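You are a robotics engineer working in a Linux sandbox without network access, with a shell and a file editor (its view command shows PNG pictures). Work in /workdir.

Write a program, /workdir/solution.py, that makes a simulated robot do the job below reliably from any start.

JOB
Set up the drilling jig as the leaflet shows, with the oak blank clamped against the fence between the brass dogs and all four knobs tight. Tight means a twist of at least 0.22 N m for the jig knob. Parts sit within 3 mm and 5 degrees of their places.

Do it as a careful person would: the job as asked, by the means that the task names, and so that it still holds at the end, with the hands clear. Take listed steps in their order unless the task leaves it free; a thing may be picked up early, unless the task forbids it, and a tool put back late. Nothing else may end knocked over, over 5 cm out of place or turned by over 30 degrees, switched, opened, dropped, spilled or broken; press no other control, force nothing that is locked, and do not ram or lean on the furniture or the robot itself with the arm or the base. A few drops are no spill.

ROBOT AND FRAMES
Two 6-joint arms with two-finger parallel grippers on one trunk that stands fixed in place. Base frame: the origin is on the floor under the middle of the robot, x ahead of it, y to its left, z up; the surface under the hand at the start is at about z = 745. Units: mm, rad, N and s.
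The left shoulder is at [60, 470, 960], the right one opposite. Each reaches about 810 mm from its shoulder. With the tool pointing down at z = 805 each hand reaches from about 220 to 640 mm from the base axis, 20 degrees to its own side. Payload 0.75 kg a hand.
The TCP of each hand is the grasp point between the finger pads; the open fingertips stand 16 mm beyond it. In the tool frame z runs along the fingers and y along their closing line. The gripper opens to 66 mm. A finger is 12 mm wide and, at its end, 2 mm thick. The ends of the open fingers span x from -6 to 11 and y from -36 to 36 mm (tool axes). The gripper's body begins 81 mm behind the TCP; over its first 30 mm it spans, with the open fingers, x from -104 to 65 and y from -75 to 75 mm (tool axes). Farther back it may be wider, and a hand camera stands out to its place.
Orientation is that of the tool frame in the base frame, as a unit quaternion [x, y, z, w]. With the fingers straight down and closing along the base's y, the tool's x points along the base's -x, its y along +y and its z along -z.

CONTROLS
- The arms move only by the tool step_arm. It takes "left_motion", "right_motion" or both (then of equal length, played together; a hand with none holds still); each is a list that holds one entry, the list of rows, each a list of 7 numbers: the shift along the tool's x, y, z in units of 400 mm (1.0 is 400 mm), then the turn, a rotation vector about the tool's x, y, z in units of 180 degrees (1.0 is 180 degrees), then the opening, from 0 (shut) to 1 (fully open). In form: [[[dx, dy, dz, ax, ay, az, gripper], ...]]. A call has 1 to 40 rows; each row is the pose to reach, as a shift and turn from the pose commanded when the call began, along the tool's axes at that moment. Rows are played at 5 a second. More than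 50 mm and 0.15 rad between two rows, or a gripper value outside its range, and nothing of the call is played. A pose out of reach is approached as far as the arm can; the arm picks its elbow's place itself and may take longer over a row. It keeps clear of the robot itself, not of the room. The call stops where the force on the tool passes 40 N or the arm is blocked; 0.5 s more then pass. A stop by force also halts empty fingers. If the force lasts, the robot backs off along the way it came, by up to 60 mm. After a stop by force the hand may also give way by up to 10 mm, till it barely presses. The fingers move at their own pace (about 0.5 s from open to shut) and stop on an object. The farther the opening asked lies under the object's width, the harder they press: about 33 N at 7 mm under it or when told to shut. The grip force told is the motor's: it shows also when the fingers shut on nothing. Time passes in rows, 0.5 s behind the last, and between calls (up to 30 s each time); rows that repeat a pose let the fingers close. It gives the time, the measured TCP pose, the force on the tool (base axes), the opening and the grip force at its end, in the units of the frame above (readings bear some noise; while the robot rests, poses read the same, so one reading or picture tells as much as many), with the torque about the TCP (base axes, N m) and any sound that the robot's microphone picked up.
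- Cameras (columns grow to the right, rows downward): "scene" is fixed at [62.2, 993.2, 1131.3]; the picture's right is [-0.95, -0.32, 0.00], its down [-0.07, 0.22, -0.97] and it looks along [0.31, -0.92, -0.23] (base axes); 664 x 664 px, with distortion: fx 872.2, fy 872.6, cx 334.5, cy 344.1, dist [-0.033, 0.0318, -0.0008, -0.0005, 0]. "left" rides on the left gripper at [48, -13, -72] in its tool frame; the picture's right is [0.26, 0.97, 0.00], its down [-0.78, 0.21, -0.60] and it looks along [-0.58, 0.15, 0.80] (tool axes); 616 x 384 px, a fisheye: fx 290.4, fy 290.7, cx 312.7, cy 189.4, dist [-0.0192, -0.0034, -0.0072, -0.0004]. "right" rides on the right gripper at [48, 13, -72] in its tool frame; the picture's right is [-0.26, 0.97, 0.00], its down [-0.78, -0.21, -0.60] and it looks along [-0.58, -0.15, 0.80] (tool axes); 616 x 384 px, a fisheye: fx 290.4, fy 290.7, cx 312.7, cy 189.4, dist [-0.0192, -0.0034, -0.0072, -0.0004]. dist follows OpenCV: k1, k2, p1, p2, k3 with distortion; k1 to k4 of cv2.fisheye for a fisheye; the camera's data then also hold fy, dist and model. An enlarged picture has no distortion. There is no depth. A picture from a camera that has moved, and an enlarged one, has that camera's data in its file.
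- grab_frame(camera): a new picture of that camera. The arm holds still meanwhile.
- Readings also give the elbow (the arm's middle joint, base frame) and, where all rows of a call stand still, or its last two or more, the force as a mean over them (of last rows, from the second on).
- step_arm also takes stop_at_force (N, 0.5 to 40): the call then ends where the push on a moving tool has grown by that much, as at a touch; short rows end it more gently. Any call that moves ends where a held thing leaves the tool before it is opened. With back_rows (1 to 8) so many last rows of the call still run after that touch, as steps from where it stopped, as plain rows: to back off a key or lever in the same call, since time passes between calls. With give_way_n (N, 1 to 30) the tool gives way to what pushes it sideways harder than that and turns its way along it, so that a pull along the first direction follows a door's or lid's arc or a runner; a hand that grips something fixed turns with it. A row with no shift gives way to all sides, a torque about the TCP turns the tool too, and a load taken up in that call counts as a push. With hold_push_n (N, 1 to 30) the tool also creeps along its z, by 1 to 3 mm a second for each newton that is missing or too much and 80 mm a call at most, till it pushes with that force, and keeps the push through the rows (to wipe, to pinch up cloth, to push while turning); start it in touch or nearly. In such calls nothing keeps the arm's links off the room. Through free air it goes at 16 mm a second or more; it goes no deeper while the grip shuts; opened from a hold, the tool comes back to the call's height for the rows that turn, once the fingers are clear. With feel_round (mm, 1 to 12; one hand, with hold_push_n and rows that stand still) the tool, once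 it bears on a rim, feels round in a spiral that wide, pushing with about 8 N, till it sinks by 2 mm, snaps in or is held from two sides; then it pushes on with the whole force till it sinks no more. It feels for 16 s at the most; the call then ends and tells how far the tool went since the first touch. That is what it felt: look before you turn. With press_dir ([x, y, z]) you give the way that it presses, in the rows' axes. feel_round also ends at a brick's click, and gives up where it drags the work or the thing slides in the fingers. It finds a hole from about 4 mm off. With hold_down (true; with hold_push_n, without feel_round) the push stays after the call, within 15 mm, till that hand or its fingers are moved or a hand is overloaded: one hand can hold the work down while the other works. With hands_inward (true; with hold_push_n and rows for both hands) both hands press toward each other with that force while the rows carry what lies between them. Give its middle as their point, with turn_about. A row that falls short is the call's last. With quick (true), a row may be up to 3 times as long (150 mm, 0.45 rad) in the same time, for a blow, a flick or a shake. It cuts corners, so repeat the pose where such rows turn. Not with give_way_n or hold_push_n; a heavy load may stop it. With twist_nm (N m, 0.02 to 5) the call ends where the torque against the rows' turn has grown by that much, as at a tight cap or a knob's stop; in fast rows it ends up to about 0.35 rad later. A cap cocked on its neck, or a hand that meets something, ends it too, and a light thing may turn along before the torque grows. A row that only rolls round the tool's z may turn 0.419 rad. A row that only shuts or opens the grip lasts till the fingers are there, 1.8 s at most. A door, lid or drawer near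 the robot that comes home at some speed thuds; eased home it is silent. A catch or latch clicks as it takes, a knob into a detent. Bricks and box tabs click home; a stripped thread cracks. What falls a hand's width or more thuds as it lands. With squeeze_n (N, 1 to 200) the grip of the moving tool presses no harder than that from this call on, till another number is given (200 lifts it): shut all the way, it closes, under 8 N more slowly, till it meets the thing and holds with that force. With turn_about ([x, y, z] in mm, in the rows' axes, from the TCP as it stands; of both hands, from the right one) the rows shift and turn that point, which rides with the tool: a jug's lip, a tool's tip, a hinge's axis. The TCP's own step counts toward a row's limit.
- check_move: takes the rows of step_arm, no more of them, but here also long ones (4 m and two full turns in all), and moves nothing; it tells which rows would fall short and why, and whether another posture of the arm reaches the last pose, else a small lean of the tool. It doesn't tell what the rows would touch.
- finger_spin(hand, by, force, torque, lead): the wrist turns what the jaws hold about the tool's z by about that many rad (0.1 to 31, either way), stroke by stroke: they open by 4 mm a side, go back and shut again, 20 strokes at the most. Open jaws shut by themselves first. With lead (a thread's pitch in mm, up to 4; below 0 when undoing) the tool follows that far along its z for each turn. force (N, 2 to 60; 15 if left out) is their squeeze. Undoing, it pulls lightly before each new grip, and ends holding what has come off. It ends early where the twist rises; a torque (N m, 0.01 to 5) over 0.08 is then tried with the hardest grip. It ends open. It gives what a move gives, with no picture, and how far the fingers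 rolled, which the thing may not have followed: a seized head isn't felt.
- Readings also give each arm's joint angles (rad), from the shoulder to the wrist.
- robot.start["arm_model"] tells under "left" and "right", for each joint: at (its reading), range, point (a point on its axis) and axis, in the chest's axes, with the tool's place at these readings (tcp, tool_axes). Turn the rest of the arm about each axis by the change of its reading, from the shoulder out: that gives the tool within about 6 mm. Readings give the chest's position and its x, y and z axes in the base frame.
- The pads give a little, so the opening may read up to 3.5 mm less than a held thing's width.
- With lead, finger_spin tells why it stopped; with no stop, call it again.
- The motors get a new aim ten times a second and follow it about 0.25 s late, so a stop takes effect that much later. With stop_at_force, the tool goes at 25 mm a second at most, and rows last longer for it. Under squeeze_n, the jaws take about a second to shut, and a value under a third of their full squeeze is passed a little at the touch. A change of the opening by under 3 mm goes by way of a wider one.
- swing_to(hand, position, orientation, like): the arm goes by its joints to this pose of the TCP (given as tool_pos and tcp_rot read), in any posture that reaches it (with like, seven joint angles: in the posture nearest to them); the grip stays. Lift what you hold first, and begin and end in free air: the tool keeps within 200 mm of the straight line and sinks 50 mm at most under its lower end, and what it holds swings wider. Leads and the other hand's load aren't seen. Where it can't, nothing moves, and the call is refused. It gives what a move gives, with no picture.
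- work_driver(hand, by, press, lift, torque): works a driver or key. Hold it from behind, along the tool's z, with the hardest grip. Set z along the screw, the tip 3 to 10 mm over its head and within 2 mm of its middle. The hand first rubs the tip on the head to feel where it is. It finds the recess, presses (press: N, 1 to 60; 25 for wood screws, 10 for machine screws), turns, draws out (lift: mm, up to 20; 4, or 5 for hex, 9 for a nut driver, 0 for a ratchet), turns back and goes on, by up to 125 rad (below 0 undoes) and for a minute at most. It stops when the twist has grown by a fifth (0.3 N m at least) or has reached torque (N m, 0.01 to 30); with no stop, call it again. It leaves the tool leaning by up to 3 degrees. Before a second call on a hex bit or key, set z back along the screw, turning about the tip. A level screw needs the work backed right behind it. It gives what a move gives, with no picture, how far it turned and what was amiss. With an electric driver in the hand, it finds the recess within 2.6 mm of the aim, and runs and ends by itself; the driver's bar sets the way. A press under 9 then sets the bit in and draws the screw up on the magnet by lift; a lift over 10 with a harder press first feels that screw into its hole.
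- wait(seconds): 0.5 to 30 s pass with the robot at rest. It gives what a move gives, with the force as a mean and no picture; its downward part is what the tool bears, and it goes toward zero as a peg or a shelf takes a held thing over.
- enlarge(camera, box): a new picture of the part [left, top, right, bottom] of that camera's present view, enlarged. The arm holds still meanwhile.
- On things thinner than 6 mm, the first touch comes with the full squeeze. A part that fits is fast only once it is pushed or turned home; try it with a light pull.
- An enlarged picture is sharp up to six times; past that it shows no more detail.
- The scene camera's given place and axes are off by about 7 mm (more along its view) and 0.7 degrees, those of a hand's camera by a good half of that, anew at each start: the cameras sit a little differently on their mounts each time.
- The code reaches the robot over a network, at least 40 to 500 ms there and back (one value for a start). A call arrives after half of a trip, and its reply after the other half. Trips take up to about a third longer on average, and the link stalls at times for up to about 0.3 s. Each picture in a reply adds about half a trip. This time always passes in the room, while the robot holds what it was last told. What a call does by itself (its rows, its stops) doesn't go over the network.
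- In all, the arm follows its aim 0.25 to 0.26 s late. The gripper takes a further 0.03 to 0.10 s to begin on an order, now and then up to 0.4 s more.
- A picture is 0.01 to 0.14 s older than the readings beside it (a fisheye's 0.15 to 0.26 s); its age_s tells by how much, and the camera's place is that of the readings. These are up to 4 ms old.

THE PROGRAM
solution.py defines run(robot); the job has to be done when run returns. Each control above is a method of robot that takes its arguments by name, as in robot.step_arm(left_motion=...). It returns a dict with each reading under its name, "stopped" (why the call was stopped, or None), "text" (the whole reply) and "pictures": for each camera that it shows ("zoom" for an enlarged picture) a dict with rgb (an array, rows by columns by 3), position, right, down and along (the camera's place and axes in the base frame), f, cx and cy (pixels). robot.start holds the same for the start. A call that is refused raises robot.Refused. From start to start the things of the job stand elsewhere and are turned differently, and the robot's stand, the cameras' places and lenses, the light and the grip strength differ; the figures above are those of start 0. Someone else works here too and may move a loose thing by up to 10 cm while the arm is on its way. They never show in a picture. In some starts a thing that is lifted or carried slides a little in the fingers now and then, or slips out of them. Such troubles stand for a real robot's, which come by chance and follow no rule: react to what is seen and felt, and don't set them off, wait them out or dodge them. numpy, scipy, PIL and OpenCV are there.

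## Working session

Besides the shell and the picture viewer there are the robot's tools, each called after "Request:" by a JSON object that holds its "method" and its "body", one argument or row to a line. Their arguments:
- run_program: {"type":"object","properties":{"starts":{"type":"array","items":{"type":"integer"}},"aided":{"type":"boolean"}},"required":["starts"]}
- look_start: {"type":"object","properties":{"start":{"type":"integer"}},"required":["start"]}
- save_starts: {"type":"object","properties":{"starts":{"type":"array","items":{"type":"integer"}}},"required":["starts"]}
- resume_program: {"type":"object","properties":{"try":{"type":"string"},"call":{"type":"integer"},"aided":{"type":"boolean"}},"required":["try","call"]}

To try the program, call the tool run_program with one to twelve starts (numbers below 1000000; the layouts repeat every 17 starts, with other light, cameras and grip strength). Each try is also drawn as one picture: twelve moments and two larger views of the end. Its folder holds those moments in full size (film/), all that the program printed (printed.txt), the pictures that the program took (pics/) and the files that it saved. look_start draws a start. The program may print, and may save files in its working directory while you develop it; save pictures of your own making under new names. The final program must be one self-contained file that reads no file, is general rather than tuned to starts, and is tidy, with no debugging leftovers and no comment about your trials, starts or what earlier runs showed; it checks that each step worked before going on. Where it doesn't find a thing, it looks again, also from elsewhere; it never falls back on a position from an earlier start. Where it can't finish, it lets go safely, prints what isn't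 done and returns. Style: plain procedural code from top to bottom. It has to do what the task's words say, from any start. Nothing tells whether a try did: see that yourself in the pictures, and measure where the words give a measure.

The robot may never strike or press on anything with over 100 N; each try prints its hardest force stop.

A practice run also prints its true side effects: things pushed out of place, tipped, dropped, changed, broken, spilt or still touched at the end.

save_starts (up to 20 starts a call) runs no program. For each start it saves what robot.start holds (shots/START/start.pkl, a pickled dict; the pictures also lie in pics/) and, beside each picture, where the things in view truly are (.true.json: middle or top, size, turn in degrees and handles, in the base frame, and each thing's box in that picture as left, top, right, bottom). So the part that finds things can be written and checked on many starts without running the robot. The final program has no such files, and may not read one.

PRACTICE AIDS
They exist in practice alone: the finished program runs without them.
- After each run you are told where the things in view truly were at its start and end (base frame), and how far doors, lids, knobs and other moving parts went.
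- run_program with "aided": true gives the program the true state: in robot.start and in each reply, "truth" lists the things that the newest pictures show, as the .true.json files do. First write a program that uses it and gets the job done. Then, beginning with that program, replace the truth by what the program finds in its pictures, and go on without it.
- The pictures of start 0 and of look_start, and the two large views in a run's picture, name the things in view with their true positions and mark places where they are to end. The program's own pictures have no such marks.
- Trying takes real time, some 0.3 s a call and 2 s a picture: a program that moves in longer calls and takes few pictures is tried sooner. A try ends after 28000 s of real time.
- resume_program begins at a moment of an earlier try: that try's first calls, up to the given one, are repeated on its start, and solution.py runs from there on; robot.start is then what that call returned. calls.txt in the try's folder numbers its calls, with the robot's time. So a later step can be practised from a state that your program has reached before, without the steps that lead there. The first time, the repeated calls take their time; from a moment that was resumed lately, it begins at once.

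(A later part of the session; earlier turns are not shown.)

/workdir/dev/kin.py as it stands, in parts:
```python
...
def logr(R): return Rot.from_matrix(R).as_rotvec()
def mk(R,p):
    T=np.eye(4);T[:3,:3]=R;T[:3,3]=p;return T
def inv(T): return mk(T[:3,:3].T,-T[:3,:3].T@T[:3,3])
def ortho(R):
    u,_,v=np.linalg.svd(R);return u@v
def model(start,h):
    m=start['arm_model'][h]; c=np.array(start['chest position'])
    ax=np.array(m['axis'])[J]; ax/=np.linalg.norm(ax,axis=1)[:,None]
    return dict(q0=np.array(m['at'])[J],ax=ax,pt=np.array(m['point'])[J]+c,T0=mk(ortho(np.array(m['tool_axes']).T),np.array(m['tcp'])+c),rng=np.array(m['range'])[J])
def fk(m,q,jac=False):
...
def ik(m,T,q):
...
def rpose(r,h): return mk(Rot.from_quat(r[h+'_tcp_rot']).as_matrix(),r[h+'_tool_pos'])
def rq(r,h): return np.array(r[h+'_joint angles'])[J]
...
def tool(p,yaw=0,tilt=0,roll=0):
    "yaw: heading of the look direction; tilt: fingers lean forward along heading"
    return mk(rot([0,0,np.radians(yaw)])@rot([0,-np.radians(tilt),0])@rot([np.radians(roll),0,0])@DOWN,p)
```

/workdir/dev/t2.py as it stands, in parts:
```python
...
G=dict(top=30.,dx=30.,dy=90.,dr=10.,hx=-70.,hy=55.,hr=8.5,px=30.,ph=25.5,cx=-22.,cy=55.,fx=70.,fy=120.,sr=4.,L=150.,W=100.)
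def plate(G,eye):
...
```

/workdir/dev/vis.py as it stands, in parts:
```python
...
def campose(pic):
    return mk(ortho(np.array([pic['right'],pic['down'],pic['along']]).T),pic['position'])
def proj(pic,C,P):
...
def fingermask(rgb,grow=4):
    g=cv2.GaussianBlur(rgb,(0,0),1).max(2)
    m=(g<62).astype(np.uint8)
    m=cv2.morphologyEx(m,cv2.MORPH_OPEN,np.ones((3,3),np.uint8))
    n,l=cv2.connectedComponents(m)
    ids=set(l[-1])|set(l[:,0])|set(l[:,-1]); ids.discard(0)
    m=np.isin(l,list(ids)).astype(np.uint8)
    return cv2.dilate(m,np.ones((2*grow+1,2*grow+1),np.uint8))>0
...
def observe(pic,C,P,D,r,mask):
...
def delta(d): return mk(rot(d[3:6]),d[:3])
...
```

```bash
cd /workdir/dev; python3 t2.py > /dev/null; cat > t3.py <<'EOF'
import pickle
from t2 import *
import t2
keys=[k for k in G if k not in('top',)]
A=np.zeros((len(keys),)*2);b=np.zeros(len(keys))
for st in (0,5):
    s,log=pickle.load(open(f'fit{st}.pkl','rb'))
    for e in log:
        pic,C,Tp=e['pic'],e['C'],e['Tp'];mask=fingermask(pic['rgb'])
        eye=(inv(Tp)@C)[:3,3]; E=plate(G,eye); W=lambda E:E[:,:3]@Tp[:3,:3].T+Tp[:3,3]; P=W(E); D=E[:,3:6]@Tp[:3,:3].T
        uv,n,off,ok,vis=observe(pic,C,P,D,3,mask)
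        Jc=np.stack([((proj(pic,C@delta(np.eye(6)[k]*(.1 if k<3 else .001)),P)-uv)*n).sum(1)/(.1 if k<3 else .001) for k in range(6)],1)
        Jg=np.stack([((proj(pic,C,W(plate({**G,k:G[k]+.01},eye)))-uv)*n).sum(1)/.01 for k in keys],1)
        w=ok/(1+(off/1.0)**2)**2
        H=np.linalg.inv(Jc.T@(Jc*w[:,None])); X=Jc.T@(Jg*w[:,None])
        A+=Jg.T@(Jg*w[:,None])-X.T@H@X; b+=Jg.T@(w*off)-X.T@H@(Jc.T@(w*off))
pr=np.array([1e7 if k in('dy',) else 1e-2 for k in keys])
d=np.linalg.solve(A+np.diag(pr),b)
print({k:round(G[k]+x,2) for k,x in zip(keys,d)})
EOF
python3 t3.py; cat > t4.py <<'EOF'
import pickle
from vis import *
from scipy.optimize import least_squares
np.set_printoptions(suppress=True,linewidth=200,precision=2)
for st in (0,5,13):
    s,log=pickle.load(open(f'fit{st}.pkl','rb'))
    for h in('right','left'):
        m=model(s,h);L=[e for e in log if e['h']==h]
        X=inv(rpose(L[0]['r'],h))@campose(L[0]['pic'])
        Q=np.array([ik(m,campose(e['pic'])@inv(X),rq(e['r'],h)) for e in L])
        prev=np.vstack([rq(s,h),Q[:-1]]); sg=np.sign(Q-prev)
        def res(x):
            o=[]
            for e,q,g in zip(L,Q,sg):
                C=fk(m,q+x[:6]+x[12:18]*g)@X@delta(x[6:12]); o.append(np.r_[(e['C'][:3,3]-C[:3,3]),np.degrees(logr(e['C'][:3,:3]@C[:3,:3].T))*5])
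            return np.r_[np.ravel(o),x[6:9]/4*.3,x[9:12]/.007*.3]
        r=least_squares(res,np.zeros(18),x_scale=[.01]*6+[1]*3+[.01]*9,loss='soft_l1')
        R=r.fun[:-6].reshape(-1,6)
        print(st,h,'off',np.degrees(r.x[:6]),'cam',r.x[6:9],np.degrees(r.x[9:12]),'bl',np.degrees(r.x[12:]),'rms',R.std(0))
        if h=='right' and st<6:
            for e,q,g,p in zip(L,Q,sg,prev):
                qt=ik(m,e['C']@inv(X@delta(r.x[6:12])),q)
                print('  q',q,'dq',np.round(q-p,2),'err',np.degrees(qt-q))
EOF
python3 t4.py
```

```text
{'dx': np.float64(29.95), 'dy': np.float64(90.0), 'dr': np.float64(9.83), 'hx': np.float64(-69.87), 'hy': np.float64(54.87), 'hr': np.float64(8.42), 'px': np.float64(28.9), 'ph': np.float64(25.56), 'cx': np.float64(-21.99), 'cy': np.float64(54.87), 'fx': np.float64(69.98), 'fy': np.float64(119.79), 'sr': np.float64(3.93), 'L': np.float64(149.66), 'W': np.float64(99.73)}
0 right off [ 1.64 -0.56  0.94 -2.87 -2.27  1.08] cam [ 0.96 -2.76 -9.05] [0.05 0.02 0.  ] bl [ 0.03  0.01 -0.08  0.06 -0.03  0.02] rms [0.55 1.23 0.8  0.69 0.67 0.5 ]
  q [0.91 0.93 0.63 0.07 1.64 1.64] dq [-0.02  0.54 -0.69  0.07  0.18  0.72] err [ 1.56 -1.32  2.71 -2.74 -3.3   0.9 ]
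  q [ 0.6   0.36  1.58 -0.01  1.01  0.23] dq [-0.3  -0.57  0.95 -0.08 -0.63 -1.42] err [ 1.59 -0.57  0.94 -3.06 -2.21  1.19]
  q [0.85 0.63 1.17 0.17 1.44 1.46] dq [ 0.25  0.27 -0.4   0.18  0.43  1.23] err [ 1.6  -0.7   1.34 -2.67 -2.63  0.88]
  q [ 0.44  0.02  2.03  0.49  1.06 -0.15] dq [-0.41 -0.61  0.86  0.32 -0.37 -1.61] err [ 1.72 -0.71  0.89 -2.83 -2.45  1.05]
  q [ 0.75  0.49  1.39 -0.08  0.83  2.16] dq [ 0.31  0.47 -0.64 -0.57 -0.23  2.32] err [ 1.69 -0.79  1.54 -3.39 -2.59  1.58]
  q [ 0.29  0.26  1.74  0.36  1.35 -0.9 ] dq [-0.46 -0.24  0.35  0.44  0.52 -3.06] err [ 1.57 -0.62  0.86 -2.76 -2.3   0.91]
  q [0.89 0.03 2.07 0.01 0.7  1.14] dq [ 0.61 -0.23  0.33 -0.35 -0.64  2.04] err [ 2.1  -0.36  0.63 -3.58 -2.16  2.09]
  q [ 0.45  0.23  1.66  0.25  1.28 -0.38] dq [-0.45  0.2  -0.41  0.24  0.57 -1.53] err [ 1.62 -0.65  1.02 -2.85 -2.42  1.03]
  q [0.91 0.34 1.55 0.24 1.04 1.23] dq [ 0.46  0.11 -0.11 -0.01 -0.24  1.62] err [ 1.73 -0.47  0.96 -2.93 -2.58  1.14]
  q [ 0.47 -0.21  2.22  0.14  0.88 -0.51] dq [-0.44 -0.55  0.67 -0.1  -0.16 -1.74] err [ 2.1  -0.71  0.56 -3.38 -1.83  1.93]
  q [ 0.45 -0.21  2.27 -0.04  0.76 -0.46] dq [-0.01 -0.    0.05 -0.18 -0.12  0.04] err [ 2.08 -0.72  0.59 -3.47 -1.66  1.95]
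  q [0.84 0.41 1.4  0.12 1.45 0.86] dq [ 0.38  0.62 -0.87  0.17  0.69  1.32] err [ 1.71 -0.43  0.92 -2.79 -2.45  1.12]
  q [ 0.44  0.41  1.49  0.42  1.13 -0.21] dq [-0.39  0.01  0.09  0.29 -0.32 -1.07] err [ 1.45 -0.79  1.33 -2.83 -2.67  0.66]
  q [ 0.43  0.23  1.68 -0.15  1.18 -0.56] dq [-0.01 -0.18  0.19 -0.56  0.05 -0.35] err [ 1.71 -0.7   0.94 -2.98 -1.99  1.32]
  q [ 0.52  0.32  1.64 -0.08  1.25 -0.21] dq [ 0.09  0.09 -0.03  0.06  0.08  0.35] err [ 1.66 -0.54  0.91 -2.99 -2.2   1.21]
  q [ 1.    0.32  1.65 -0.16  1.17  1.18] dq [ 0.48 -0.01  0.   -0.08 -0.08  1.4 ] err [ 1.83 -0.19  0.48 -2.89 -1.96  1.35]
  q [ 0.4   0.63  1.19  0.14  1.54 -0.6 ] dq [-0.6   0.31 -0.46  0.3   0.37 -1.79] err [ 1.48 -0.74  1.37 -2.85 -2.5   0.86]
  q [ 0.39  0.2   1.86  0.09  0.96 -0.68] dq [-0.01 -0.43  0.66 -0.05 -0.58 -0.08] err [ 1.68 -0.61  0.78 -3.05 -2.05  1.26]
  q [0.85 0.88 0.59 0.03 1.79 1.84] dq [ 0.46  0.68 -1.27 -0.07  0.83  2.52] err [ 1.64 -1.84  3.62 -2.81 -3.74  1.04]
  q [0.61 0.08 2.03 0.1  1.09 0.15] dq [-0.25 -0.8   1.44  0.07 -0.69 -1.7 ] err [ 1.79 -0.44  0.66 -2.79 -2.17  1.28]
  q [ 0.82  0.6   1.12 -0.23  1.12  1.95] dq [ 0.21  0.52 -0.91 -0.33  0.03  1.8 ] err [ 1.72 -0.95  1.77 -3.14 -2.59  1.32]
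  q [ 0.74  0.73  1.07 -0.14  1.65  0.74] dq [-0.08  0.13 -0.05  0.09  0.52 -1.21] err [ 1.53 -0.73  1.45 -2.6  -2.47  1.12]
0 left off [ 0.6  -0.15  0.19 -1.43 -0.7   0.63] cam [1.95 5.02 3.65] [0.06 0.12 0.07] bl [-0.   -0.04 -0.04 -0.02 -0.04  0.  ] rms [0.17 0.19 0.26 0.27 0.22 0.09]
5 right off [ 0.28 -0.08  0.21 -0.41 -0.64  0.42] cam [ 1.29 -2.28 -6.34] [0.13 0.23 0.16] bl [ 0.01  0.05  0.02  0.03  0.01 -0.  ] rms [0.36 0.57 0.51 0.46 0.37 0.33]
  q [ 0.77  0.56  1.19 -0.04  1.19  0.4 ] dq [-0.2   0.01  0.22 -0.04 -0.46 -0.55] err [ 0.29 -0.1   0.29 -0.47 -0.64  0.48]
  q [0.68 0.18 1.81 0.46 1.02 0.11] dq [-0.08 -0.38  0.62  0.5  -0.16 -0.29] err [ 0.25 -0.18  0.31 -0.29 -0.81  0.28]
  q [ 0.88  0.79  0.87 -0.13  1.07  2.28] dq [ 0.19  0.61 -0.94 -0.59  0.05  2.17] err [ 0.32 -0.64  1.32 -0.64 -1.4   0.59]
  q [ 0.52  0.38  1.55  0.39  1.34 -0.67] dq [-0.36 -0.4   0.68  0.52  0.26 -2.95] err [ 0.19 -0.14  0.18 -0.29 -0.6   0.28]
  q [ 1.05  0.27  1.73 -0.07  0.81  1.35] dq [ 0.53 -0.11  0.19 -0.45 -0.52  2.02] err [ 0.37  0.07  0.16 -0.68 -0.67  0.75]
  q [ 0.64  0.41  1.41  0.24  1.31 -0.18] dq [-0.41  0.14 -0.32  0.31  0.5  -1.53] err [ 0.27 -0.11  0.13 -0.39 -0.54  0.39]
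  q [1.02 0.64 1.06 0.19 1.2  1.4 ] dq [ 0.38  0.24 -0.35 -0.05 -0.11  1.58] err [ 0.28 -0.23  0.67 -0.42 -1.06  0.3 ]
  q [ 0.74 -0.03  2.01  0.04  0.88 -0.18] dq [-0.29 -0.67  0.96 -0.15 -0.32 -1.58] err [ 0.52 -0.12  0.13 -0.7  -0.51  0.88]
  q [ 0.74 -0.03  2.07 -0.17  0.81 -0.1 ] dq [ 0.   -0.    0.06 -0.21 -0.07  0.08] err [ 0.49 -0.05  0.04 -0.72 -0.32  0.82]
  q [0.96 0.75 0.81 0.13 1.69 1.01] dq [ 0.22  0.78 -1.26  0.3   0.87  1.11] err [ 0.26 -0.1   0.41 -0.31 -0.79  0.33]
  q [0.62 0.61 1.17 0.37 1.19 0.02] dq [-0.34 -0.14  0.36  0.24 -0.5  -0.99] err [ 0.24 -0.24  0.42 -0.41 -0.76  0.32]
  q [ 0.62  0.41  1.41 -0.16  1.3  -0.38] dq [ 0.   -0.2   0.24 -0.53  0.11 -0.4 ] err [ 0.35 -0.24  0.45 -0.45 -0.74  0.59]
  q [ 0.69  0.51  1.34 -0.08  1.39 -0.05] dq [ 0.07  0.1  -0.07  0.08  0.09  0.33] err [ 0.28 -0.04  0.2  -0.38 -0.6   0.42]
  q [ 1.1   0.61  1.17 -0.15  1.37  1.26] dq [ 0.41  0.1  -0.17 -0.08 -0.01  1.31] err [ 0.34  0.05  0.19 -0.41 -0.64  0.48]
  q [ 0.57  0.85  0.77  0.17  1.7  -0.4 ] dq [-0.53  0.25 -0.4   0.32  0.33 -1.66] err [ 0.23 -0.1   0.2  -0.37 -0.53  0.3 ]
  q [ 0.62  0.35  1.62  0.04  1.04 -0.43] dq [ 0.05 -0.5   0.84 -0.13 -0.66 -0.03] err [ 0.24 -0.07  0.14 -0.43 -0.56  0.43]
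  q [0.81 0.27 1.76 0.1  1.15 0.35] dq [ 0.19 -0.08  0.15  0.06  0.11  0.78] err [ 0.36  0.    0.11 -0.42 -0.6   0.58]
  q [0.76 0.35 1.71 0.47 1.01 0.12] dq [-0.05  0.07 -0.05  0.38 -0.13 -0.23] err [ 0.31  0.03  0.04 -0.43 -0.7   0.51]
  q [ 0.92  0.6   1.2  -0.03  0.97  1.72] dq [ 0.16  0.25 -0.51 -0.51 -0.04  1.6 ] err [ 0.3  -0.21  0.57 -0.56 -0.91  0.51]
  q [ 1.05  0.61  1.3  -0.4   1.25  1.24] dq [ 0.13  0.02  0.1  -0.37  0.28 -0.48] err [ 0.32  0.04  0.21 -0.46 -0.58  0.58]
  q [ 0.55  0.59  1.1   0.25  1.36 -0.77] dq [-0.5  -0.02 -0.2   0.65  0.11 -2.01] err [ 0.29 -0.35  0.51 -0.52 -0.82  0.38]
  q [0.99 0.97 0.59 0.03 1.6  1.61] dq [ 0.44  0.38 -0.51 -0.21  0.24  2.38] err [ 0.25 -0.54  1.34 -0.36 -1.39  0.24]
5 left off [-0.23 -0.65  1.07  1.57 -1.71  0.98] cam [ 3.15  3.06 -0.02] [-0.09 -0.04 -0.06] bl [-0.05 -0.03 -0.04 -0.03  0.06 -0.1 ] rms [0.9  1.18 0.42 0.47 0.59 0.53]
13 right off [ 0.59  0.36 -0.3  -1.39 -0.24 -2.39] cam [3.03 0.18 0.49] [-0.21  0.14  0.07] bl [-0.02 -0.02  0.01  0.05  0.   -0.02] rms [0.51 0.42 0.42 0.37 0.77 0.3 ]
13 left off [ 1.05  0.36 -0.28 -2.66 -0.21 -0.74] cam [-2.24 -0.73  2.16] [-0.21  0.27  0.22] bl [-0.   -0.   -0.01 -0.02  0.    0.01] rms [0.14 0.08 0.49 0.07 0.17 0.1 ]
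```

```bash
cd /workdir/dev; sed -i 's/^G=dict.*/G=dict(top=30.,dx=30.,dy=90.2,dr=9.9,hx=-70.,hy=55.,hr=8.45,px=29.,ph=25.6,cx=-22.,cy=55.,fx=70.,fy=120.,sr=4.,L=150.,W=100.)/' t2.py; python3 t2.py >/dev/null; cat > t4.py <<'EOF'
import pickle,sys
from vis import *
from scipy.optimize import least_squares
np.set_printoptions(suppress=True,linewidth=200,precision=2)
def grav(m,q):
    T,Jc,A,P=fk(m,q,True)
    pts=[(P[1]+P[2])/2,(P[2]+P[4])/2,(P[4]+T[:3,3])/2]; ms=[0.8,0.8,0.9]; first=[2,4,5]
    return np.array([sum(mm*9.81e-3*np.cross(p-P[j],[0,0,-1])@A[j] for p,mm,f in zip(pts,ms,first) if j<f+(f==5)) for j in range(6)])
for st in (0,5,13):
    s,log=pickle.load(open(f'fit{st}.pkl','rb'))
    for h in('right','left'):
        m=model(s,h);L=[e for e in log if e['h']==h]
        Xs=[inv(rpose(e['r'],h))@campose(e['pic']) for e in L]; X=mk(ortho(np.mean([x[:3,:3] for x in Xs],0)),np.mean([x[:3,3] for x in Xs],0))
        Q=np.array([ik(m,campose(e['pic'])@inv(X),rq(e['r'],h)) for e in L])
        prev=np.vstack([rq(s,h),Q[:-1]]); sg=np.sign(Q-prev); GV=[grav(m,q) for q in Q]
        if st==0: print(X[:3,3], GV[0])
        for name,on in [('off',()),('base',(2,)),('grav',(3,)),('len',(4,)),('gain',(5,)),('bl',(6,)),('b+g',(2,3)),('all',(2,3,4,5,6))]:
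            sig=np.array([[.05]*6,[4]*3+[.007]*3,[5]*3+[.01]*3,[.01]*6,[3]*6,[.02]*6,[.01]*6]); sig[[k for k in range(2,7) if k not in on]]=0
            def res(y):
                x=y.reshape(7,6)*sig; o=[]
                m2=dict(m); pt=m['pt'].copy(); u=pt[2]-pt[1];v=pt[4]-pt[2]; du=u/np.linalg.norm(u)*x[4,0];dv=v/np.linalg.norm(v)*x[4,1]
                pt[2:]+=du;pt[3:]+=dv;m2['pt']=pt;m2['T0']=mk(np.eye(3),du+dv)@m['T0']
                B=mk(np.eye(3),pt[1])@delta(x[2])@mk(np.eye(3),-pt[1])
                for e,q,g,gv in zip(L,Q,sg,GV):
                    C=B@fk(m2,q+x[0]+x[6]*g+x[3]*gv+x[5]*(q-Q.mean(0)))@X@delta(x[1]); o.append(np.r_[(e['C'][:3,3]-C[:3,3]),np.degrees(logr(e['C'][:3,:3]@C[:3,:3].T))*5])
                return np.r_[np.ravel(o),y*.3]
            if h=='left' and name not in('off','base','grav'): continue
            r=least_squares(res,np.zeros(42))
            R=r.fun[:-42].reshape(-1,6); x=r.x.reshape(7,6)*sig
            print(st,h,name,'rms',np.sqrt((R**2).mean(0)),'off',np.degrees(x[0]),'cam',x[1,:3],*[ (x[k]*[1,1,1,57,57,57] if k==2 else x[k] if k==4 else x[k]*57) for k in on])
EOF
python3 t4.py
```

```text
[ 48.4   12.3  -73.14] [ 0.    9.47  3.77 -0.07 -0.05 -0.  ]
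0 right off rms [0.69 1.27 0.93 0.72 0.73 0.47] off [ 1.62 -0.44  0.82 -2.81 -2.23  1.01] cam [ 0.75 -2.61 -9.46]
0 right base rms [0.19 0.18 0.19 0.17 0.25 0.21] off [ 0.9   0.2  -0.21 -2.66 -1.88  0.33] cam [ 0.21 -1.46 -9.23] [-7.06  2.03 -0.94 -0.12 -0.15  0.04]
0 right grav rms [0.66 1.25 0.61 0.74 0.75 0.43] off [ 1.63 -0.98  0.23 -2.86 -2.12  1.04] cam [ 0.76 -3.18 -8.63] [-0.    0.06  0.16  0.04  0.17 -0.  ]
0 right len rms [0.72 0.62 0.54 0.62 0.63 0.38] off [ 1.56  0.26 -0.1  -2.82 -2.06  0.96] cam [  1.52  -1.96 -11.45] [-2.54 -2.66  0.    0.    0.    0.  ]
0 right gain rms [0.72 0.87 0.61 0.69 0.78 0.53] off [ 1.6  -0.67  1.03 -2.89 -2.25  1.03] cam [ 1.46 -2.85 -8.76] [ 0.37 -0.23 -0.63 -0.02 -0.52  0.04]
0 right bl rms [0.72 1.14 0.77 0.72 0.67 0.52] off [ 1.62 -0.52  0.9  -2.85 -2.25  1.02] cam [ 1.04 -2.69 -9.3 ] [ 0.04 -0.01 -0.11  0.04 -0.02  0.03]
0 right b+g rms [0.2  0.17 0.18 0.17 0.25 0.19] off [ 0.9   0.26 -0.29 -2.65 -1.89  0.32] cam [ 0.26 -1.38 -9.36] [-7.17  1.88 -0.83 -0.17 -0.1   0.04] [-0.   -0.01  0.01 -0.04 -0.12 -0.  ]
0 right all rms [0.2  0.15 0.17 0.15 0.25 0.16] off [ 0.89  0.35 -0.25 -2.65 -1.88  0.31] cam [ 0.25 -1.39 -9.41] [-7.15  2.03 -0.88 -0.17 -0.09  0.04] [ 0.   -0.03  0.01  0.   -0.07 -0.  ] [-0.09  0.12 -0.   -0.   -0.    0.  ] [-0.01  0.1  -0.03  0.06  0.01 -0.01] [ 0.01  0.   -0.01 -0.02 -0.01 -0.01]
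[ 48.62 -12.92 -72.89] [ 0.    8.46  3.92 -0.07  0.12  0.  ]
0 left off rms [0.15 0.22 0.29 0.21 0.22 0.11] off [ 0.57 -0.14  0.16 -1.45 -0.66  0.6 ] cam [1.77 4.91 3.52]
0 left base rms [0.14 0.21 0.27 0.18 0.15 0.1 ] off [ 0.48 -0.79  0.2  -1.53 -0.52  0.53] cam [1.92 4.93 3.58] [-0.72 -0.98 -0.49  0.43  0.4  -0.02]
0 left grav rms [0.15 0.21 0.26 0.15 0.2  0.09] off [ 0.55 -0.49  0.04 -1.4  -0.64  0.58] cam [1.59 4.71 3.89] [0.   0.03 0.04 0.22 0.18 0.  ]
5 right off rms [0.41 0.49 0.55 0.43 0.49 0.31] off [ 0.26 -0.01  0.18 -0.38 -0.64  0.36] cam [ 1.3  -2.15 -6.72]
5 right base rms [0.23 0.18 0.19 0.18 0.26 0.16] off [ 0.03  0.55 -0.19 -0.11 -0.51  0.11] cam [ 1.23 -1.48 -6.96] [-2.16  0.1  -1.24  0.08 -0.52  0.  ]
5 right grav rms [0.41 0.48 0.54 0.43 0.48 0.32] off [ 0.26 -0.04 -0.12 -0.39 -0.65  0.36] cam [ 1.31 -2.13 -6.76] [ 0.    0.    0.09 -0.1  -0.19 -0.  ]
5 right len rms [0.39 0.21 0.52 0.4  0.46 0.27] off [ 0.24  0.27 -0.2  -0.39 -0.56  0.36] cam [ 1.61 -1.72 -7.56] [-1.06 -0.79  0.    0.    0.    0.  ]
5 right gain rms [0.4  0.39 0.53 0.43 0.5  0.37] off [ 0.25 -0.06  0.26 -0.39 -0.67  0.36] cam [ 1.46 -2.16 -6.6 ] [ 0.1  -0.07 -0.15  0.08 -0.08  0.01]
5 right bl rms [0.41 0.52 0.47 0.4  0.43 0.33] off [ 0.26 -0.06  0.18 -0.39 -0.61  0.38] cam [ 1.28 -2.29 -6.39] [0.02 0.04 0.02 0.03 0.   0.  ]
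5 right b+g rms [0.23 0.18 0.18 0.2  0.23 0.13] off [ 0.03  0.5  -0.12 -0.11 -0.49  0.11] cam [ 1.26 -1.34 -7.17] [-2.22 -0.04 -1.3  -0.03 -0.42  0.  ] [ 0.   -0.01 -0.03 -0.13 -0.1   0.  ]
5 right all rms [0.23 0.16 0.17 0.19 0.21 0.12] off [ 0.03  0.68 -0.18 -0.11 -0.49  0.11] cam [ 1.25 -1.32 -7.05] [-2.8  -0.44 -1.62 -0.05 -0.37  0.  ] [ 0.   -0.04 -0.01  0.12 -0.16  0.  ] [ 0.64  0.27 -0.    0.   -0.    0.  ] [-0.04  0.01 -0.1   0.18  0.03  0.01] [-0.    0.01  0.02  0.   -0.02 -0.02]
5 left off rms [1.09 1.31 0.45 0.51 0.64 0.66] off [-0.22 -0.74  1.12  1.51 -1.6   1.  ] cam [2.68 2.97 0.54]
5 left base rms [0.24 0.2  0.18 0.35 0.29 0.22] off [-0.39 -0.06 -0.04  1.58 -1.18  0.91] cam [1.36 4.82 1.22] [-4.71  2.53 -1.61 -0.05 -0.14  0.02]
5 left grav rms [1.02 1.2  0.61 0.49 0.65 0.65] off [-0.24 -0.53 -0.78  1.46 -1.63  1.  ] cam [2.46 2.7  0.61] [-0.   -0.03  0.51  0.12 -0.13 -0.02]
13 right off rms [0.47 0.36 0.45 0.37 0.67 0.28] off [ 0.57  0.28 -0.26 -1.4  -0.21 -2.36] cam [ 3.14 -0.14  0.96]
13 right base rms [0.45 0.27 0.41 0.28 0.63 0.19] off [ 0.31  0.03 -0.11 -1.44 -0.29 -2.6 ] cam [ 2.32 -0.31  1.6 ] [-1.85  2.26  1.15 -0.13  0.18  0.01]
13 right grav rms [0.47 0.37 0.44 0.28 0.65 0.21] off [ 0.57  0.57 -0.44 -1.4  -0.25 -2.37] cam [3.13 0.01 0.59] [-0.   -0.03  0.05 -0.19  0.01  0.  ]
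13 right len rms [0.47 0.37 0.43 0.37 0.67 0.28] off [ 0.57  0.27 -0.24 -1.4  -0.2  -2.36] cam [ 3.16 -0.04  0.79] [-0.25  0.29  0.    0.    0.    0.  ]
13 right gain rms [0.44 0.34 0.38 0.25 0.64 0.26] off [ 0.56  0.46 -0.33 -1.39 -0.31 -2.39] cam [ 2.9  -0.   -0.28] [-0.32 -0.31 -0.13  0.16 -0.11 -0.06]
13 right bl rms [0.46 0.38 0.39 0.33 0.68 0.25] off [ 0.57  0.33 -0.27 -1.39 -0.24 -2.37] cam [ 3.08 -0.04  0.67] [-0.01 -0.02  0.01  0.03 -0.   -0.02]
13 right b+g rms [0.43 0.28 0.37 0.22 0.53 0.18] off [ 0.33  0.31 -0.3  -1.42 -0.33 -2.59] cam [ 2.52 -0.15  1.26] [-2.1   1.35  2.11 -0.4   0.4   0.01] [ 0.   -0.04  0.01 -0.28 -0.07  0.  ]
13 right all rms [0.4  0.26 0.29 0.21 0.51 0.19] off [ 0.33  0.11 -0.35 -1.41 -0.34 -2.62] cam [2.29 0.03 0.28] [-2.04  1.58  2.27 -0.44  0.47  0.01] [ 0.    0.   -0.04  0.09 -0.13  0.  ] [-0.31 -0.41 -0.   -0.    0.   -0.  ] [-0.24 -0.23  0.09  0.29  0.09 -0.05] [-0.01  0.   -0.01 -0.   -0.02 -0.01]
13 left off rms [0.14 0.09 0.4  0.1  0.16 0.13] off [ 1.04  0.38 -0.32 -2.64 -0.2  -0.74] cam [-2.18 -0.85  2.09]
13 left base rms [0.13 0.09 0.19 0.12 0.11 0.1 ] off [ 0.94  0.16 -0.3  -2.5  -0.14 -0.8 ] cam [-2.01 -0.72  1.88] [-0.11 -0.44 -0.72  0.22 -0.07 -0.04]
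13 left grav rms [0.16 0.09 0.27 0.09 0.15 0.14] off [ 1.03  0.45 -1.43 -2.63 -0.21 -0.75] cam [-2.25 -0.9   2.17] [-0.   -0.01  0.3   0.06 -0.26 -0.  ]
```

```bash
cd /workdir; cat > dev/ctl.py <<'EOF'
import numpy as np, time
from kin import *
class Arm:
    def __init__(s,robot,h):
        s.robot=robot;s.h=h;s.m=model(robot.start,h);s.r=robot.start;s.g=1.
        s.qc=s.m['q0'].copy(); s.log=[]
    def q(s):
        q=rq(s.r,s.h); T=rpose(s.r,s.h); S,Jc,_,_=fk(s.m,q,True)
        e=np.r_[T[:3,3]-S[:3,3],logr(T[:3,:3]@S[:3,:3].T)]; W=np.r_[[1/.04]*3,[1/.0006]*3]
        Jw=Jc*W[:,None]
        return q+np.linalg.solve(Jw.T@Jw+np.eye(6)/.0005**2,Jw.T@(e*W))
    def play(s,Q,g=None,tag='',**kw):
        if g is None: g=s.g
        G=np.broadcast_to(g,len(Q))
        for a in range(0,len(Q),40):
            I=inv(fk(s.m,s.qc)); rows=[]
            for q,gg in zip(Q[a:a+40],G[a:a+40]):
                D=I@fk(s.m,q); rows.append([float(x) for x in (*(D[:3,3]/400),*(logr(D[:3,:3])/np.pi),gg)])
            s.r=s.robot.step_arm(**{s.h+'_motion':[rows]},**kw); s.qc=np.array(Q[a:a+40][-1]); s.g=float(G[a:a+40][-1])
            s.log.append(dict(tag=tag,qc=s.qc.copy(),q=s.q(),r={k:v for k,v in s.r.items() if k!='text'}))
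            if s.r['stopped']: print('STOP',s.r['stopped'])
        return s.r
    def goq(s,q,g=None,tag='go'):
        n=1
        while True:
            Q=[s.qc+(q-s.qc)*k/n for k in range(n+1)]; T=[fk(s.m,x) for x in Q]
            if all(np.linalg.norm(a[:3,3]-b[:3,3])<40 and np.linalg.norm(logr(a[:3,:3].T@b[:3,:3]))<.14 for a,b in zip(T,T[1:])): break
            n+=1
        return s.play(Q[1:]+[q],g,tag)
EOF
cat > solution.py <<'EOF'
import sys; sys.path.insert(0,'/workdir/dev')
import numpy as np, pickle, time, os
from ctl import *
def run(robot):
    A=Arm(robot,'right'); rng=np.random.default_rng(0)
    st=int(os.getcwd().split('start')[-1])
    T=[tool([380,-330,900],0,0),tool([480,-120,900],35,10),tool([580,-30,900],40,35)][st%3]
    q0=ik(A.m,T,A.qc); A.goq(q0)
    if st<3:
        for k in list(range(0,40,3))+list(range(40,-40,-3))+list(range(-40,10,3)):
            A.play([q0+k*.001],tag='ramp')
        for k in range(5):
            A.r=robot.wait(seconds=1); A.log.append(dict(tag='wait',qc=A.qc,q=A.q(),r=A.r))
        for k in range(16):
            A.goq(q0+rng.uniform(-1,1,6)*.07,tag='rand')
    else:
        base=np.array([8,16,20,10,10,10])*1e-3
        for hold,amp,n in [(1,1.5,8),(1,2.5,8),(1,2.5,16),(2,1.5,6),(2,2.,8)]:
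            for k in range(5):
                A.goq(q0+rng.choice([-1,1],6)*.04); A.play([q0])
                Q=[]
                for i in range(n): Q+=[q0+base*amp*(1-.8*i/n)*(-1)**i]*hold
                A.play(Q+[q0],tag=f'dith {hold} {amp} {n}')
    pickle.dump((robot.start,A.log,q0),open('log.pkl','wb'))
EOF
```

```text
(no output)
```

Request:
{"method": "run_program", "body": {
  "starts": [0,1,2,3,4,5]
}}

```text
start 0: the program ran to its end; ended at 86 s after 80 calls; force stops 0; side effects: none; picture: runs/005_start0/film.png
truly, at the start (base frame, mm): drilling jig plate middle [470.0, -170.0, 796.0], turned -90.0 degrees; square insert middle [450.0, 50.0, 765.0], turned -90.0 degrees; cherry fence middle [320.0, -170.0, 774.0], turned -90.0 degrees; oak blank middle [535.0, -450.0, 765.0], turned -90.0 degrees; brass dog middle [535.0, 40.0, 776.0], turned -90.0 degrees; blue heel post middle [388.0, 193.0, 778.0], turned 73.0 degrees; red clamp arm middle [410.0, -458.0, 763.0], turned 90.0 degrees; brass dog middle [535.0, 100.0, 776.0], turned -90.0 degrees; blue heel post middle [528.0, 165.0, 778.0], turned 71.0 degrees; red clamp arm middle [367.0, -590.0, 752.0], turned -90.0 degrees; wide washer middle [358.0, 40.0, 765.0], turned -90.0 degrees; wide washer middle [358.0, -380.0, 765.0], turned -90.0 degrees; wide washer middle [302.0, 40.0, 765.0], turned -90.0 degrees; wide washer middle [302.0, -380.0, 765.0], turned -90.0 degrees; jig knob middle [315.0, 110.0, 767.0], turned -90.0 degrees; jig knob middle [315.0, -450.0, 767.0], turned -90.0 degrees
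truly, at the end (base frame, mm): drilling jig plate middle [470.0, -170.0, 796.0], turned -90.0 degrees; square insert middle [450.0, 50.0, 765.0], turned -90.0 degrees; cherry fence middle [320.0, -170.0, 774.0], turned -90.0 degrees; oak blank middle [535.0, -450.0, 765.0], turned -90.0 degrees; brass dog middle [535.0, 40.0, 776.0], turned -90.0 degrees; blue heel post middle [388.0, 193.0, 778.0], turned 73.0 degrees; red clamp arm middle [410.0, -458.0, 763.0], turned 90.0 degrees; brass dog middle [535.0, 100.0, 776.0], turned -90.0 degrees; blue heel post middle [528.0, 165.0, 778.0], turned 71.0 degrees; red clamp arm middle [367.0, -590.0, 752.0], turned -90.0 degrees; wide washer middle [358.0, 40.0, 765.0], turned -90.0 degrees; wide washer middle [358.0, -380.0, 765.0], turned -90.0 degrees; wide washer middle [302.0, 40.0, 765.0], turned -90.0 degrees; wide washer middle [302.0, -380.0, 765.0], turned -90.0 degrees; jig knob middle [315.0, 110.0, 767.0], turned -90.0 degrees; jig knob middle [315.0, -450.0, 767.0], turned -90.0 degrees

start 1: the program ran to its end; ended at 83 s after 80 calls; force stops 0; side effects: none; picture: runs/005_start1/film.png
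truly, at the start (base frame, mm): drilling jig plate middle [520.0, -220.0, 796.0], turned -90.0 degrees; square insert middle [500.0, 0.0, 765.0], turned -90.0 degrees; cherry fence middle [370.0, -220.0, 774.0], turned -90.0 degrees; oak blank middle [600.0, -509.0, 765.0], turned -72.0 degrees; brass dog middle [600.0, -26.0, 776.0], turned -128.0 degrees; blue heel post middle [571.0, 168.0, 778.0], turned -19.0 degrees; red clamp arm middle [510.0, -480.0, 763.0], turned 0.0 degrees; brass dog middle [581.0, 37.0, 776.0], turned -123.0 degrees; blue heel post middle [606.0, 121.0, 778.0], turned -33.0 degrees; red clamp arm middle [454.0, -480.0, 763.0], turned 0.0 degrees; wide washer middle [408.0, -10.0, 765.0], turned -90.0 degrees; wide washer middle [408.0, -430.0, 765.0], turned -90.0 degrees; wide washer middle [352.0, -10.0, 765.0], turned -90.0 degrees; wide washer middle [352.0, -430.0, 765.0], turned -90.0 degrees; jig knob middle [376.0, 59.0, 767.0], turned -86.0 degrees; jig knob middle [365.0, -500.0, 767.0], turned -90.0 degrees
truly, at the end (base frame, mm): drilling jig plate middle [520.0, -220.0, 796.0], turned -90.0 degrees; square insert middle [500.0, 0.0, 765.0], turned -90.0 degrees; cherry fence middle [370.0, -220.0, 774.0], turned -90.0 degrees; oak blank middle [600.0, -509.0, 765.0], turned -72.0 degrees; brass dog middle [600.0, -26.0, 776.0], turned -128.0 degrees; blue heel post middle [571.0, 168.0, 778.0], turned -19.0 degrees; red clamp arm middle [510.0, -480.0, 763.0], turned 0.0 degrees; brass dog middle [581.0, 37.0, 776.0], turned -123.0 degrees; blue heel post middle [606.0, 121.0, 778.0], turned -33.0 degrees; red clamp arm middle [454.0, -480.0, 763.0], turned 0.0 degrees; wide washer middle [408.0, -10.0, 765.0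], turned -90.0 degrees; wide washer middle [408.0, -430.0, 765.0], turned -90.0 degrees; wide washer middle [352.0, -10.0, 765.0], turned -90.0 degrees; wide washer middle [352.0, -430.0, 765.0], turned -90.0 degrees; jig knob middle [376.0, 59.0, 767.0], turned -86.0 degrees; jig knob middle [365.0, -500.0, 767.0], turned -90.0 degrees

start 2: the program ran to its end; ended at 100 s after 80 calls; force stops 0; side effects: none; picture: runs/005_start2/film.png
truly, at the start (base frame, mm): drilling jig plate middle [470.0, -120.0, 796.0], turned -90.0 degrees; square insert middle [463.0, 84.0, 765.0], turned -178.0 degrees; cherry fence middle [320.0, -120.0, 774.0], turned -90.0 degrees; oak blank middle [535.0, -400.0, 765.0], turned -90.0 degrees; brass dog middle [535.0, 73.0, 776.0], turned 150.0 degrees; blue heel post middle [575.0, 135.0, 778.0], turned 145.0 degrees; red clamp arm middle [460.0, -380.0, 763.0], turned 0.0 degrees; brass dog middle [515.0, 161.0, 776.0], turned -80.0 degrees; blue heel post middle [353.0, 303.0, 767.0], turned -13.0 degrees; red clamp arm middle [404.0, -380.0, 763.0], turned 0.0 degrees; wide washer middle [358.0, 90.0, 765.0], turned -90.0 degrees; wide washer middle [358.0, -330.0, 765.0], turned -90.0 degrees; wide washer middle [302.0, 90.0, 765.0], turned -90.0 degrees; wide washer middle [302.0, -330.0, 765.0], turned -90.0 degrees; jig knob middle [315.0, 160.0, 767.0], turned -90.0 degrees; jig knob middle [307.0, -382.0, 767.0], turned -39.0 degrees
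truly, at the end (base frame, mm): drilling jig plate middle [470.0, -120.0, 796.0], turned -90.0 degrees; square insert middle [463.0, 84.0, 765.0], turned -178.0 degrees; cherry fence middle [320.0, -120.0, 774.0], turned -90.0 degrees; oak blank middle [535.0, -400.0, 765.0], turned -90.0 degrees; brass dog middle [535.0, 73.0, 776.0], turned 150.0 degrees; blue heel post middle [575.0, 135.0, 778.0], turned 145.0 degrees; red clamp arm middle [460.0, -380.0, 763.0], turned 0.0 degrees; brass dog middle [515.0, 161.0, 776.0], turned -80.0 degrees; blue heel post middle [353.0, 303.0, 767.0], turned -13.0 degrees; red clamp arm middle [404.0, -380.0, 763.0], turned 0.0 degrees; wide washer middle [358.0, 90.0, 765.0], turned -90.0 degrees; wide washer middle [358.0, -330.0, 765.0], turned -90.0 degrees; wide washer middle [302.0, 90.0, 765.0], turned -90.0 degrees; wide washer middle [302.0, -330.0, 765.0], turned -90.0 degrees; jig knob middle [315.0, 160.0, 767.0], turned -90.0 degrees; jig knob middle [307.0, -382.0, 767.0], turned -39.0 degrees

start 3: the program crashed; ended at 30 s after 19 calls; force stops 0; side effects: none; picture: runs/005_start3/film.png
truly, at the start (base frame, mm): drilling jig plate middle [470.0, -170.0, 796.0], turned -90.0 degrees; square insert middle [437.0, 27.0, 765.0], turned -88.0 degrees; cherry fence middle [320.0, -170.0, 774.0], turned -90.0 degrees; oak blank middle [535.0, -450.0, 765.0], turned -90.0 degrees; brass dog middle [535.0, 40.0, 776.0], turned -90.0 degrees; blue heel post middle [528.0, 168.0, 778.0], turned -110.0 degrees; red clamp arm middle [385.0, -593.0, 759.0], turned 64.0 degrees; brass dog middle [535.0, 100.0, 776.0], turned -90.0 degrees; blue heel post middle [226.0, 6.0, 753.0],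 turned -85.0 degrees; red clamp arm middle [636.0, -443.0, 758.0], turned 103.0 degrees; wide washer middle [358.0, 40.0, 765.0], turned -90.0 degrees; wide washer middle [358.0, -380.0, 765.0], turned -90.0 degrees; wide washer middle [302.0, 40.0, 765.0], turned -90.0 degrees; wide washer middle [302.0, -380.0, 765.0], turned -90.0 degrees; jig knob middle [315.0, 110.0, 767.0], turned -90.0 degrees; jig knob middle [315.0, -450.0, 767.0], turned -90.0 degrees
truly, at the end (base frame, mm): drilling jig plate middle [470.0, -170.0, 796.0], turned -90.0 degrees; square insert middle [437.0, 27.0, 765.0], turned -88.0 degrees; cherry fence middle [320.0, -170.0, 774.0], turned -90.0 degrees; oak blank middle [535.0, -450.0, 765.0], turned -90.0 degrees; brass dog middle [535.0, 40.0, 776.0], turned -90.0 degrees; blue heel post middle [528.0, 168.0, 778.0], turned -110.0 degrees; red clamp arm middle [385.0, -593.0, 759.0], turned 64.0 degrees; brass dog middle [535.0, 100.0, 776.0], turned -90.0 degrees; blue heel post middle [226.0, 6.0, 753.0], turned -85.0 degrees; red clamp arm middle [636.0, -443.0, 758.0], turned 103.0 degrees; wide washer middle [358.0, 40.0, 765.0], turned -90.0 degrees; wide washer middle [358.0, -380.0, 765.0], turned -90.0 degrees; wide washer middle [302.0, 40.0, 765.0], turned -90.0 degrees; wide washer middle [302.0, -380.0, 765.0], turned -90.0 degrees; jig knob middle [315.0, 110.0, 767.0], turned -90.0 degrees; jig knob middle [315.0, -450.0, 767.0], turned -90.0 degrees
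Traceback (most recent call last):
  File "solution.py", line 23, in run
    A.play(Q+[q0],tag=f'dith {hold} {amp} {n}')
    ~~~~~~^^^^^^^^^^^^^^^^^^^^^^^^^^^^^^^^^^^^^
  File "/workdir/dev/ctl.py", line 19, in play
    s.r=s.robot.step_arm(**{s.h+'_motion':[rows]},**kw); s.qc=np.array(Q[a:a+40][-1]); s.g=float(G[a:a+40][-1])
        ~~~~~~~~~~~~~~~~^^^^^^^^^^^^^^^^^^^^^^^^^^^^^^^
Refused: row 2 steps farther than a row can; nothing moved

start 4: the program crashed; ended at 4 s after 4 calls; force stops 0; side effects: none; picture: runs/005_start4/film.png
truly, at the start (base frame, mm): drilling jig plate middle [520.0, -70.0, 796.0], turned -90.0 degrees; square insert middle [484.0, 150.0, 765.0], turned 22.0 degrees; cherry fence middle [370.0, -70.0, 774.0], turned -90.0 degrees; oak blank middle [585.0, -350.0, 765.0], turned -90.0 degrees; brass dog middle [585.0, 140.0, 776.0], turned -90.0 degrees; blue heel post middle [429.0, 264.0, 778.0], turned -99.0 degrees; red clamp arm middle [660.0, -403.0, 757.0], turned 9.0 degrees; brass dog middle [585.0, 200.0, 776.0], turned -90.0 degrees; blue heel post middle [287.0, 40.0, 767.0], turned -150.0 degrees; red clamp arm middle [412.0, -494.0, 752.0], turned -81.0 degrees; wide washer middle [408.0, 140.0, 765.0], turned -90.0 degrees; wide washer middle [408.0, -280.0, 765.0], turned -90.0 degrees; wide washer middle [352.0, 140.0, 765.0], turned -90.0 degrees; wide washer middle [352.0, -280.0, 765.0], turned -90.0 degrees; jig knob middle [365.0, 210.0, 767.0], turned -90.0 degrees; jig knob middle [365.0, -350.0, 767.0], turned -90.0 degrees
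truly, at the end (base frame, mm): drilling jig plate middle [520.0, -70.0, 796.0], turned -90.0 degrees; square insert middle [484.0, 150.0, 765.0], turned 22.0 degrees; cherry fence middle [370.0, -70.0, 774.0], turned -90.0 degrees; oak blank middle [585.0, -350.0, 765.0], turned -90.0 degrees; brass dog middle [585.0, 140.0, 776.0], turned -90.0 degrees; blue heel post middle [429.0, 264.0, 778.0], turned -99.0 degrees; red clamp arm middle [660.0, -403.0, 757.0], turned 9.0 degrees; brass dog middle [585.0, 200.0, 776.0], turned -90.0 degrees; blue heel post middle [287.0, 40.0, 767.0], turned -150.0 degrees; red clamp arm middle [412.0, -494.0, 752.0], turned -81.0 degrees; wide washer middle [408.0, 140.0, 765.0], turned -90.0 degrees; wide washer middle [408.0, -280.0, 765.0], turned -90.0 degrees; wide washer middle [352.0, 140.0, 765.0], turned -90.0 degrees; wide washer middle [352.0, -280.0, 765.0], turned -90.0 degrees; jig knob middle [365.0, 210.0, 767.0], turned -90.0 degrees; jig knob middle [365.0, -350.0, 767.0], turned -90.0 degrees
Traceback (most recent call last):
  File "solution.py", line 23, in run
    A.play(Q+[q0],tag=f'dith {hold} {amp} {n}')
    ~~~~~~^^^^^^^^^^^^^^^^^^^^^^^^^^^^^^^^^^^^^
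  File "/workdir/dev/ctl.py", line 19, in play
    s.r=s.robot.step_arm(**{s.h+'_motion':[rows]},**kw); s.qc=np.array(Q[a:a+40][-1]); s.g=float(G[a:a+40][-1])
        ~~~~~~~~~~~~~~~~^^^^^^^^^^^^^^^^^^^^^^^^^^^^^^^
Refused: row 2 steps farther than a row can; nothing moved

start 5: the program crashed; ended at 6 s after 4 calls; force stops 0; side effects: none; picture: runs/005_start5/film.png
truly, at the start (base frame, mm): drilling jig plate middle [470.0, -70.0, 796.0], turned -90.0 degrees; square insert middle [448.0, 133.0, 765.0], turned -84.0 degrees; cherry fence middle [320.0, -70.0, 774.0], turned -90.0 degrees; oak blank middle [535.0, -350.0, 765.0], turned -90.0 degrees; brass dog middle [535.0, 140.0, 776.0], turned -90.0 degrees; blue heel post middle [384.0, 328.0, 778.0], turned -39.0 degrees; red clamp arm middle [460.0, -330.0, 763.0], turned 0.0 degrees; brass dog middle [535.0, 200.0, 776.0], turned -90.0 degrees; blue heel post middle [585.0, 183.0, 778.0], turned 73.0 degrees; red clamp arm middle [392.0, -411.0, 763.0], turned 179.0 degrees; wide washer middle [358.0, 140.0, 765.0], turned -90.0 degrees; wide washer middle [358.0, -280.0, 765.0], turned -90.0 degrees; wide washer middle [302.0, 140.0, 765.0], turned -90.0 degrees; wide washer middle [302.0, -280.0, 765.0], turned -90.0 degrees; jig knob middle [299.0, 205.0, 767.0], turned -40.0 degrees; jig knob middle [315.0, -350.0, 767.0], turned -90.0 degrees
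truly, at the end (base frame, mm): drilling jig plate middle [470.0, -70.0, 796.0], turned -90.0 degrees; square insert middle [448.0, 133.0, 765.0], turned -84.0 degrees; cherry fence middle [320.0, -70.0, 774.0], turned -90.0 degrees; oak blank middle [535.0, -350.0, 765.0], turned -90.0 degrees; brass dog middle [535.0, 140.0, 776.0], turned -90.0 degrees; blue heel post middle [384.0, 328.0, 778.0], turned -39.0 degrees; red clamp arm middle [460.0, -330.0, 763.0], turned 0.0 degrees; brass dog middle [535.0, 200.0, 776.0], turned -90.0 degrees; blue heel post middle [585.0, 183.0, 778.0], turned 73.0 degrees; red clamp arm middle [392.0, -411.0, 763.0], turned 179.0 degrees; wide washer middle [358.0, 140.0, 765.0], turned -90.0 degrees; wide washer middle [358.0, -280.0, 765.0], turned -90.0 degrees; wide washer middle [302.0, 140.0, 765.0], turned -90.0 degrees; wide washer middle [302.0, -280.0, 765.0], turned -90.0 degrees; jig knob middle [299.0, 205.0, 767.0], turned -40.0 degrees; jig knob middle [315.0, -350.0, 767.0], turned -90.0 degrees
Traceback (most recent call last):
  File "solution.py", line 23, in run
    A.play(Q+[q0],tag=f'dith {hold} {amp} {n}')
    ~~~~~~^^^^^^^^^^^^^^^^^^^^^^^^^^^^^^^^^^^^^
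  File "/workdir/dev/ctl.py", line 19, in play
    s.r=s.robot.step_arm(**{s.h+'_motion':[rows]},**kw); s.qc=np.array(Q[a:a+40][-1]); s.g=float(G[a:a+40][-1])
        ~~~~~~~~~~~~~~~~^^^^^^^^^^^^^^^^^^^^^^^^^^^^^^^
Refused: row 2 steps farther than a row can; nothing moved
```

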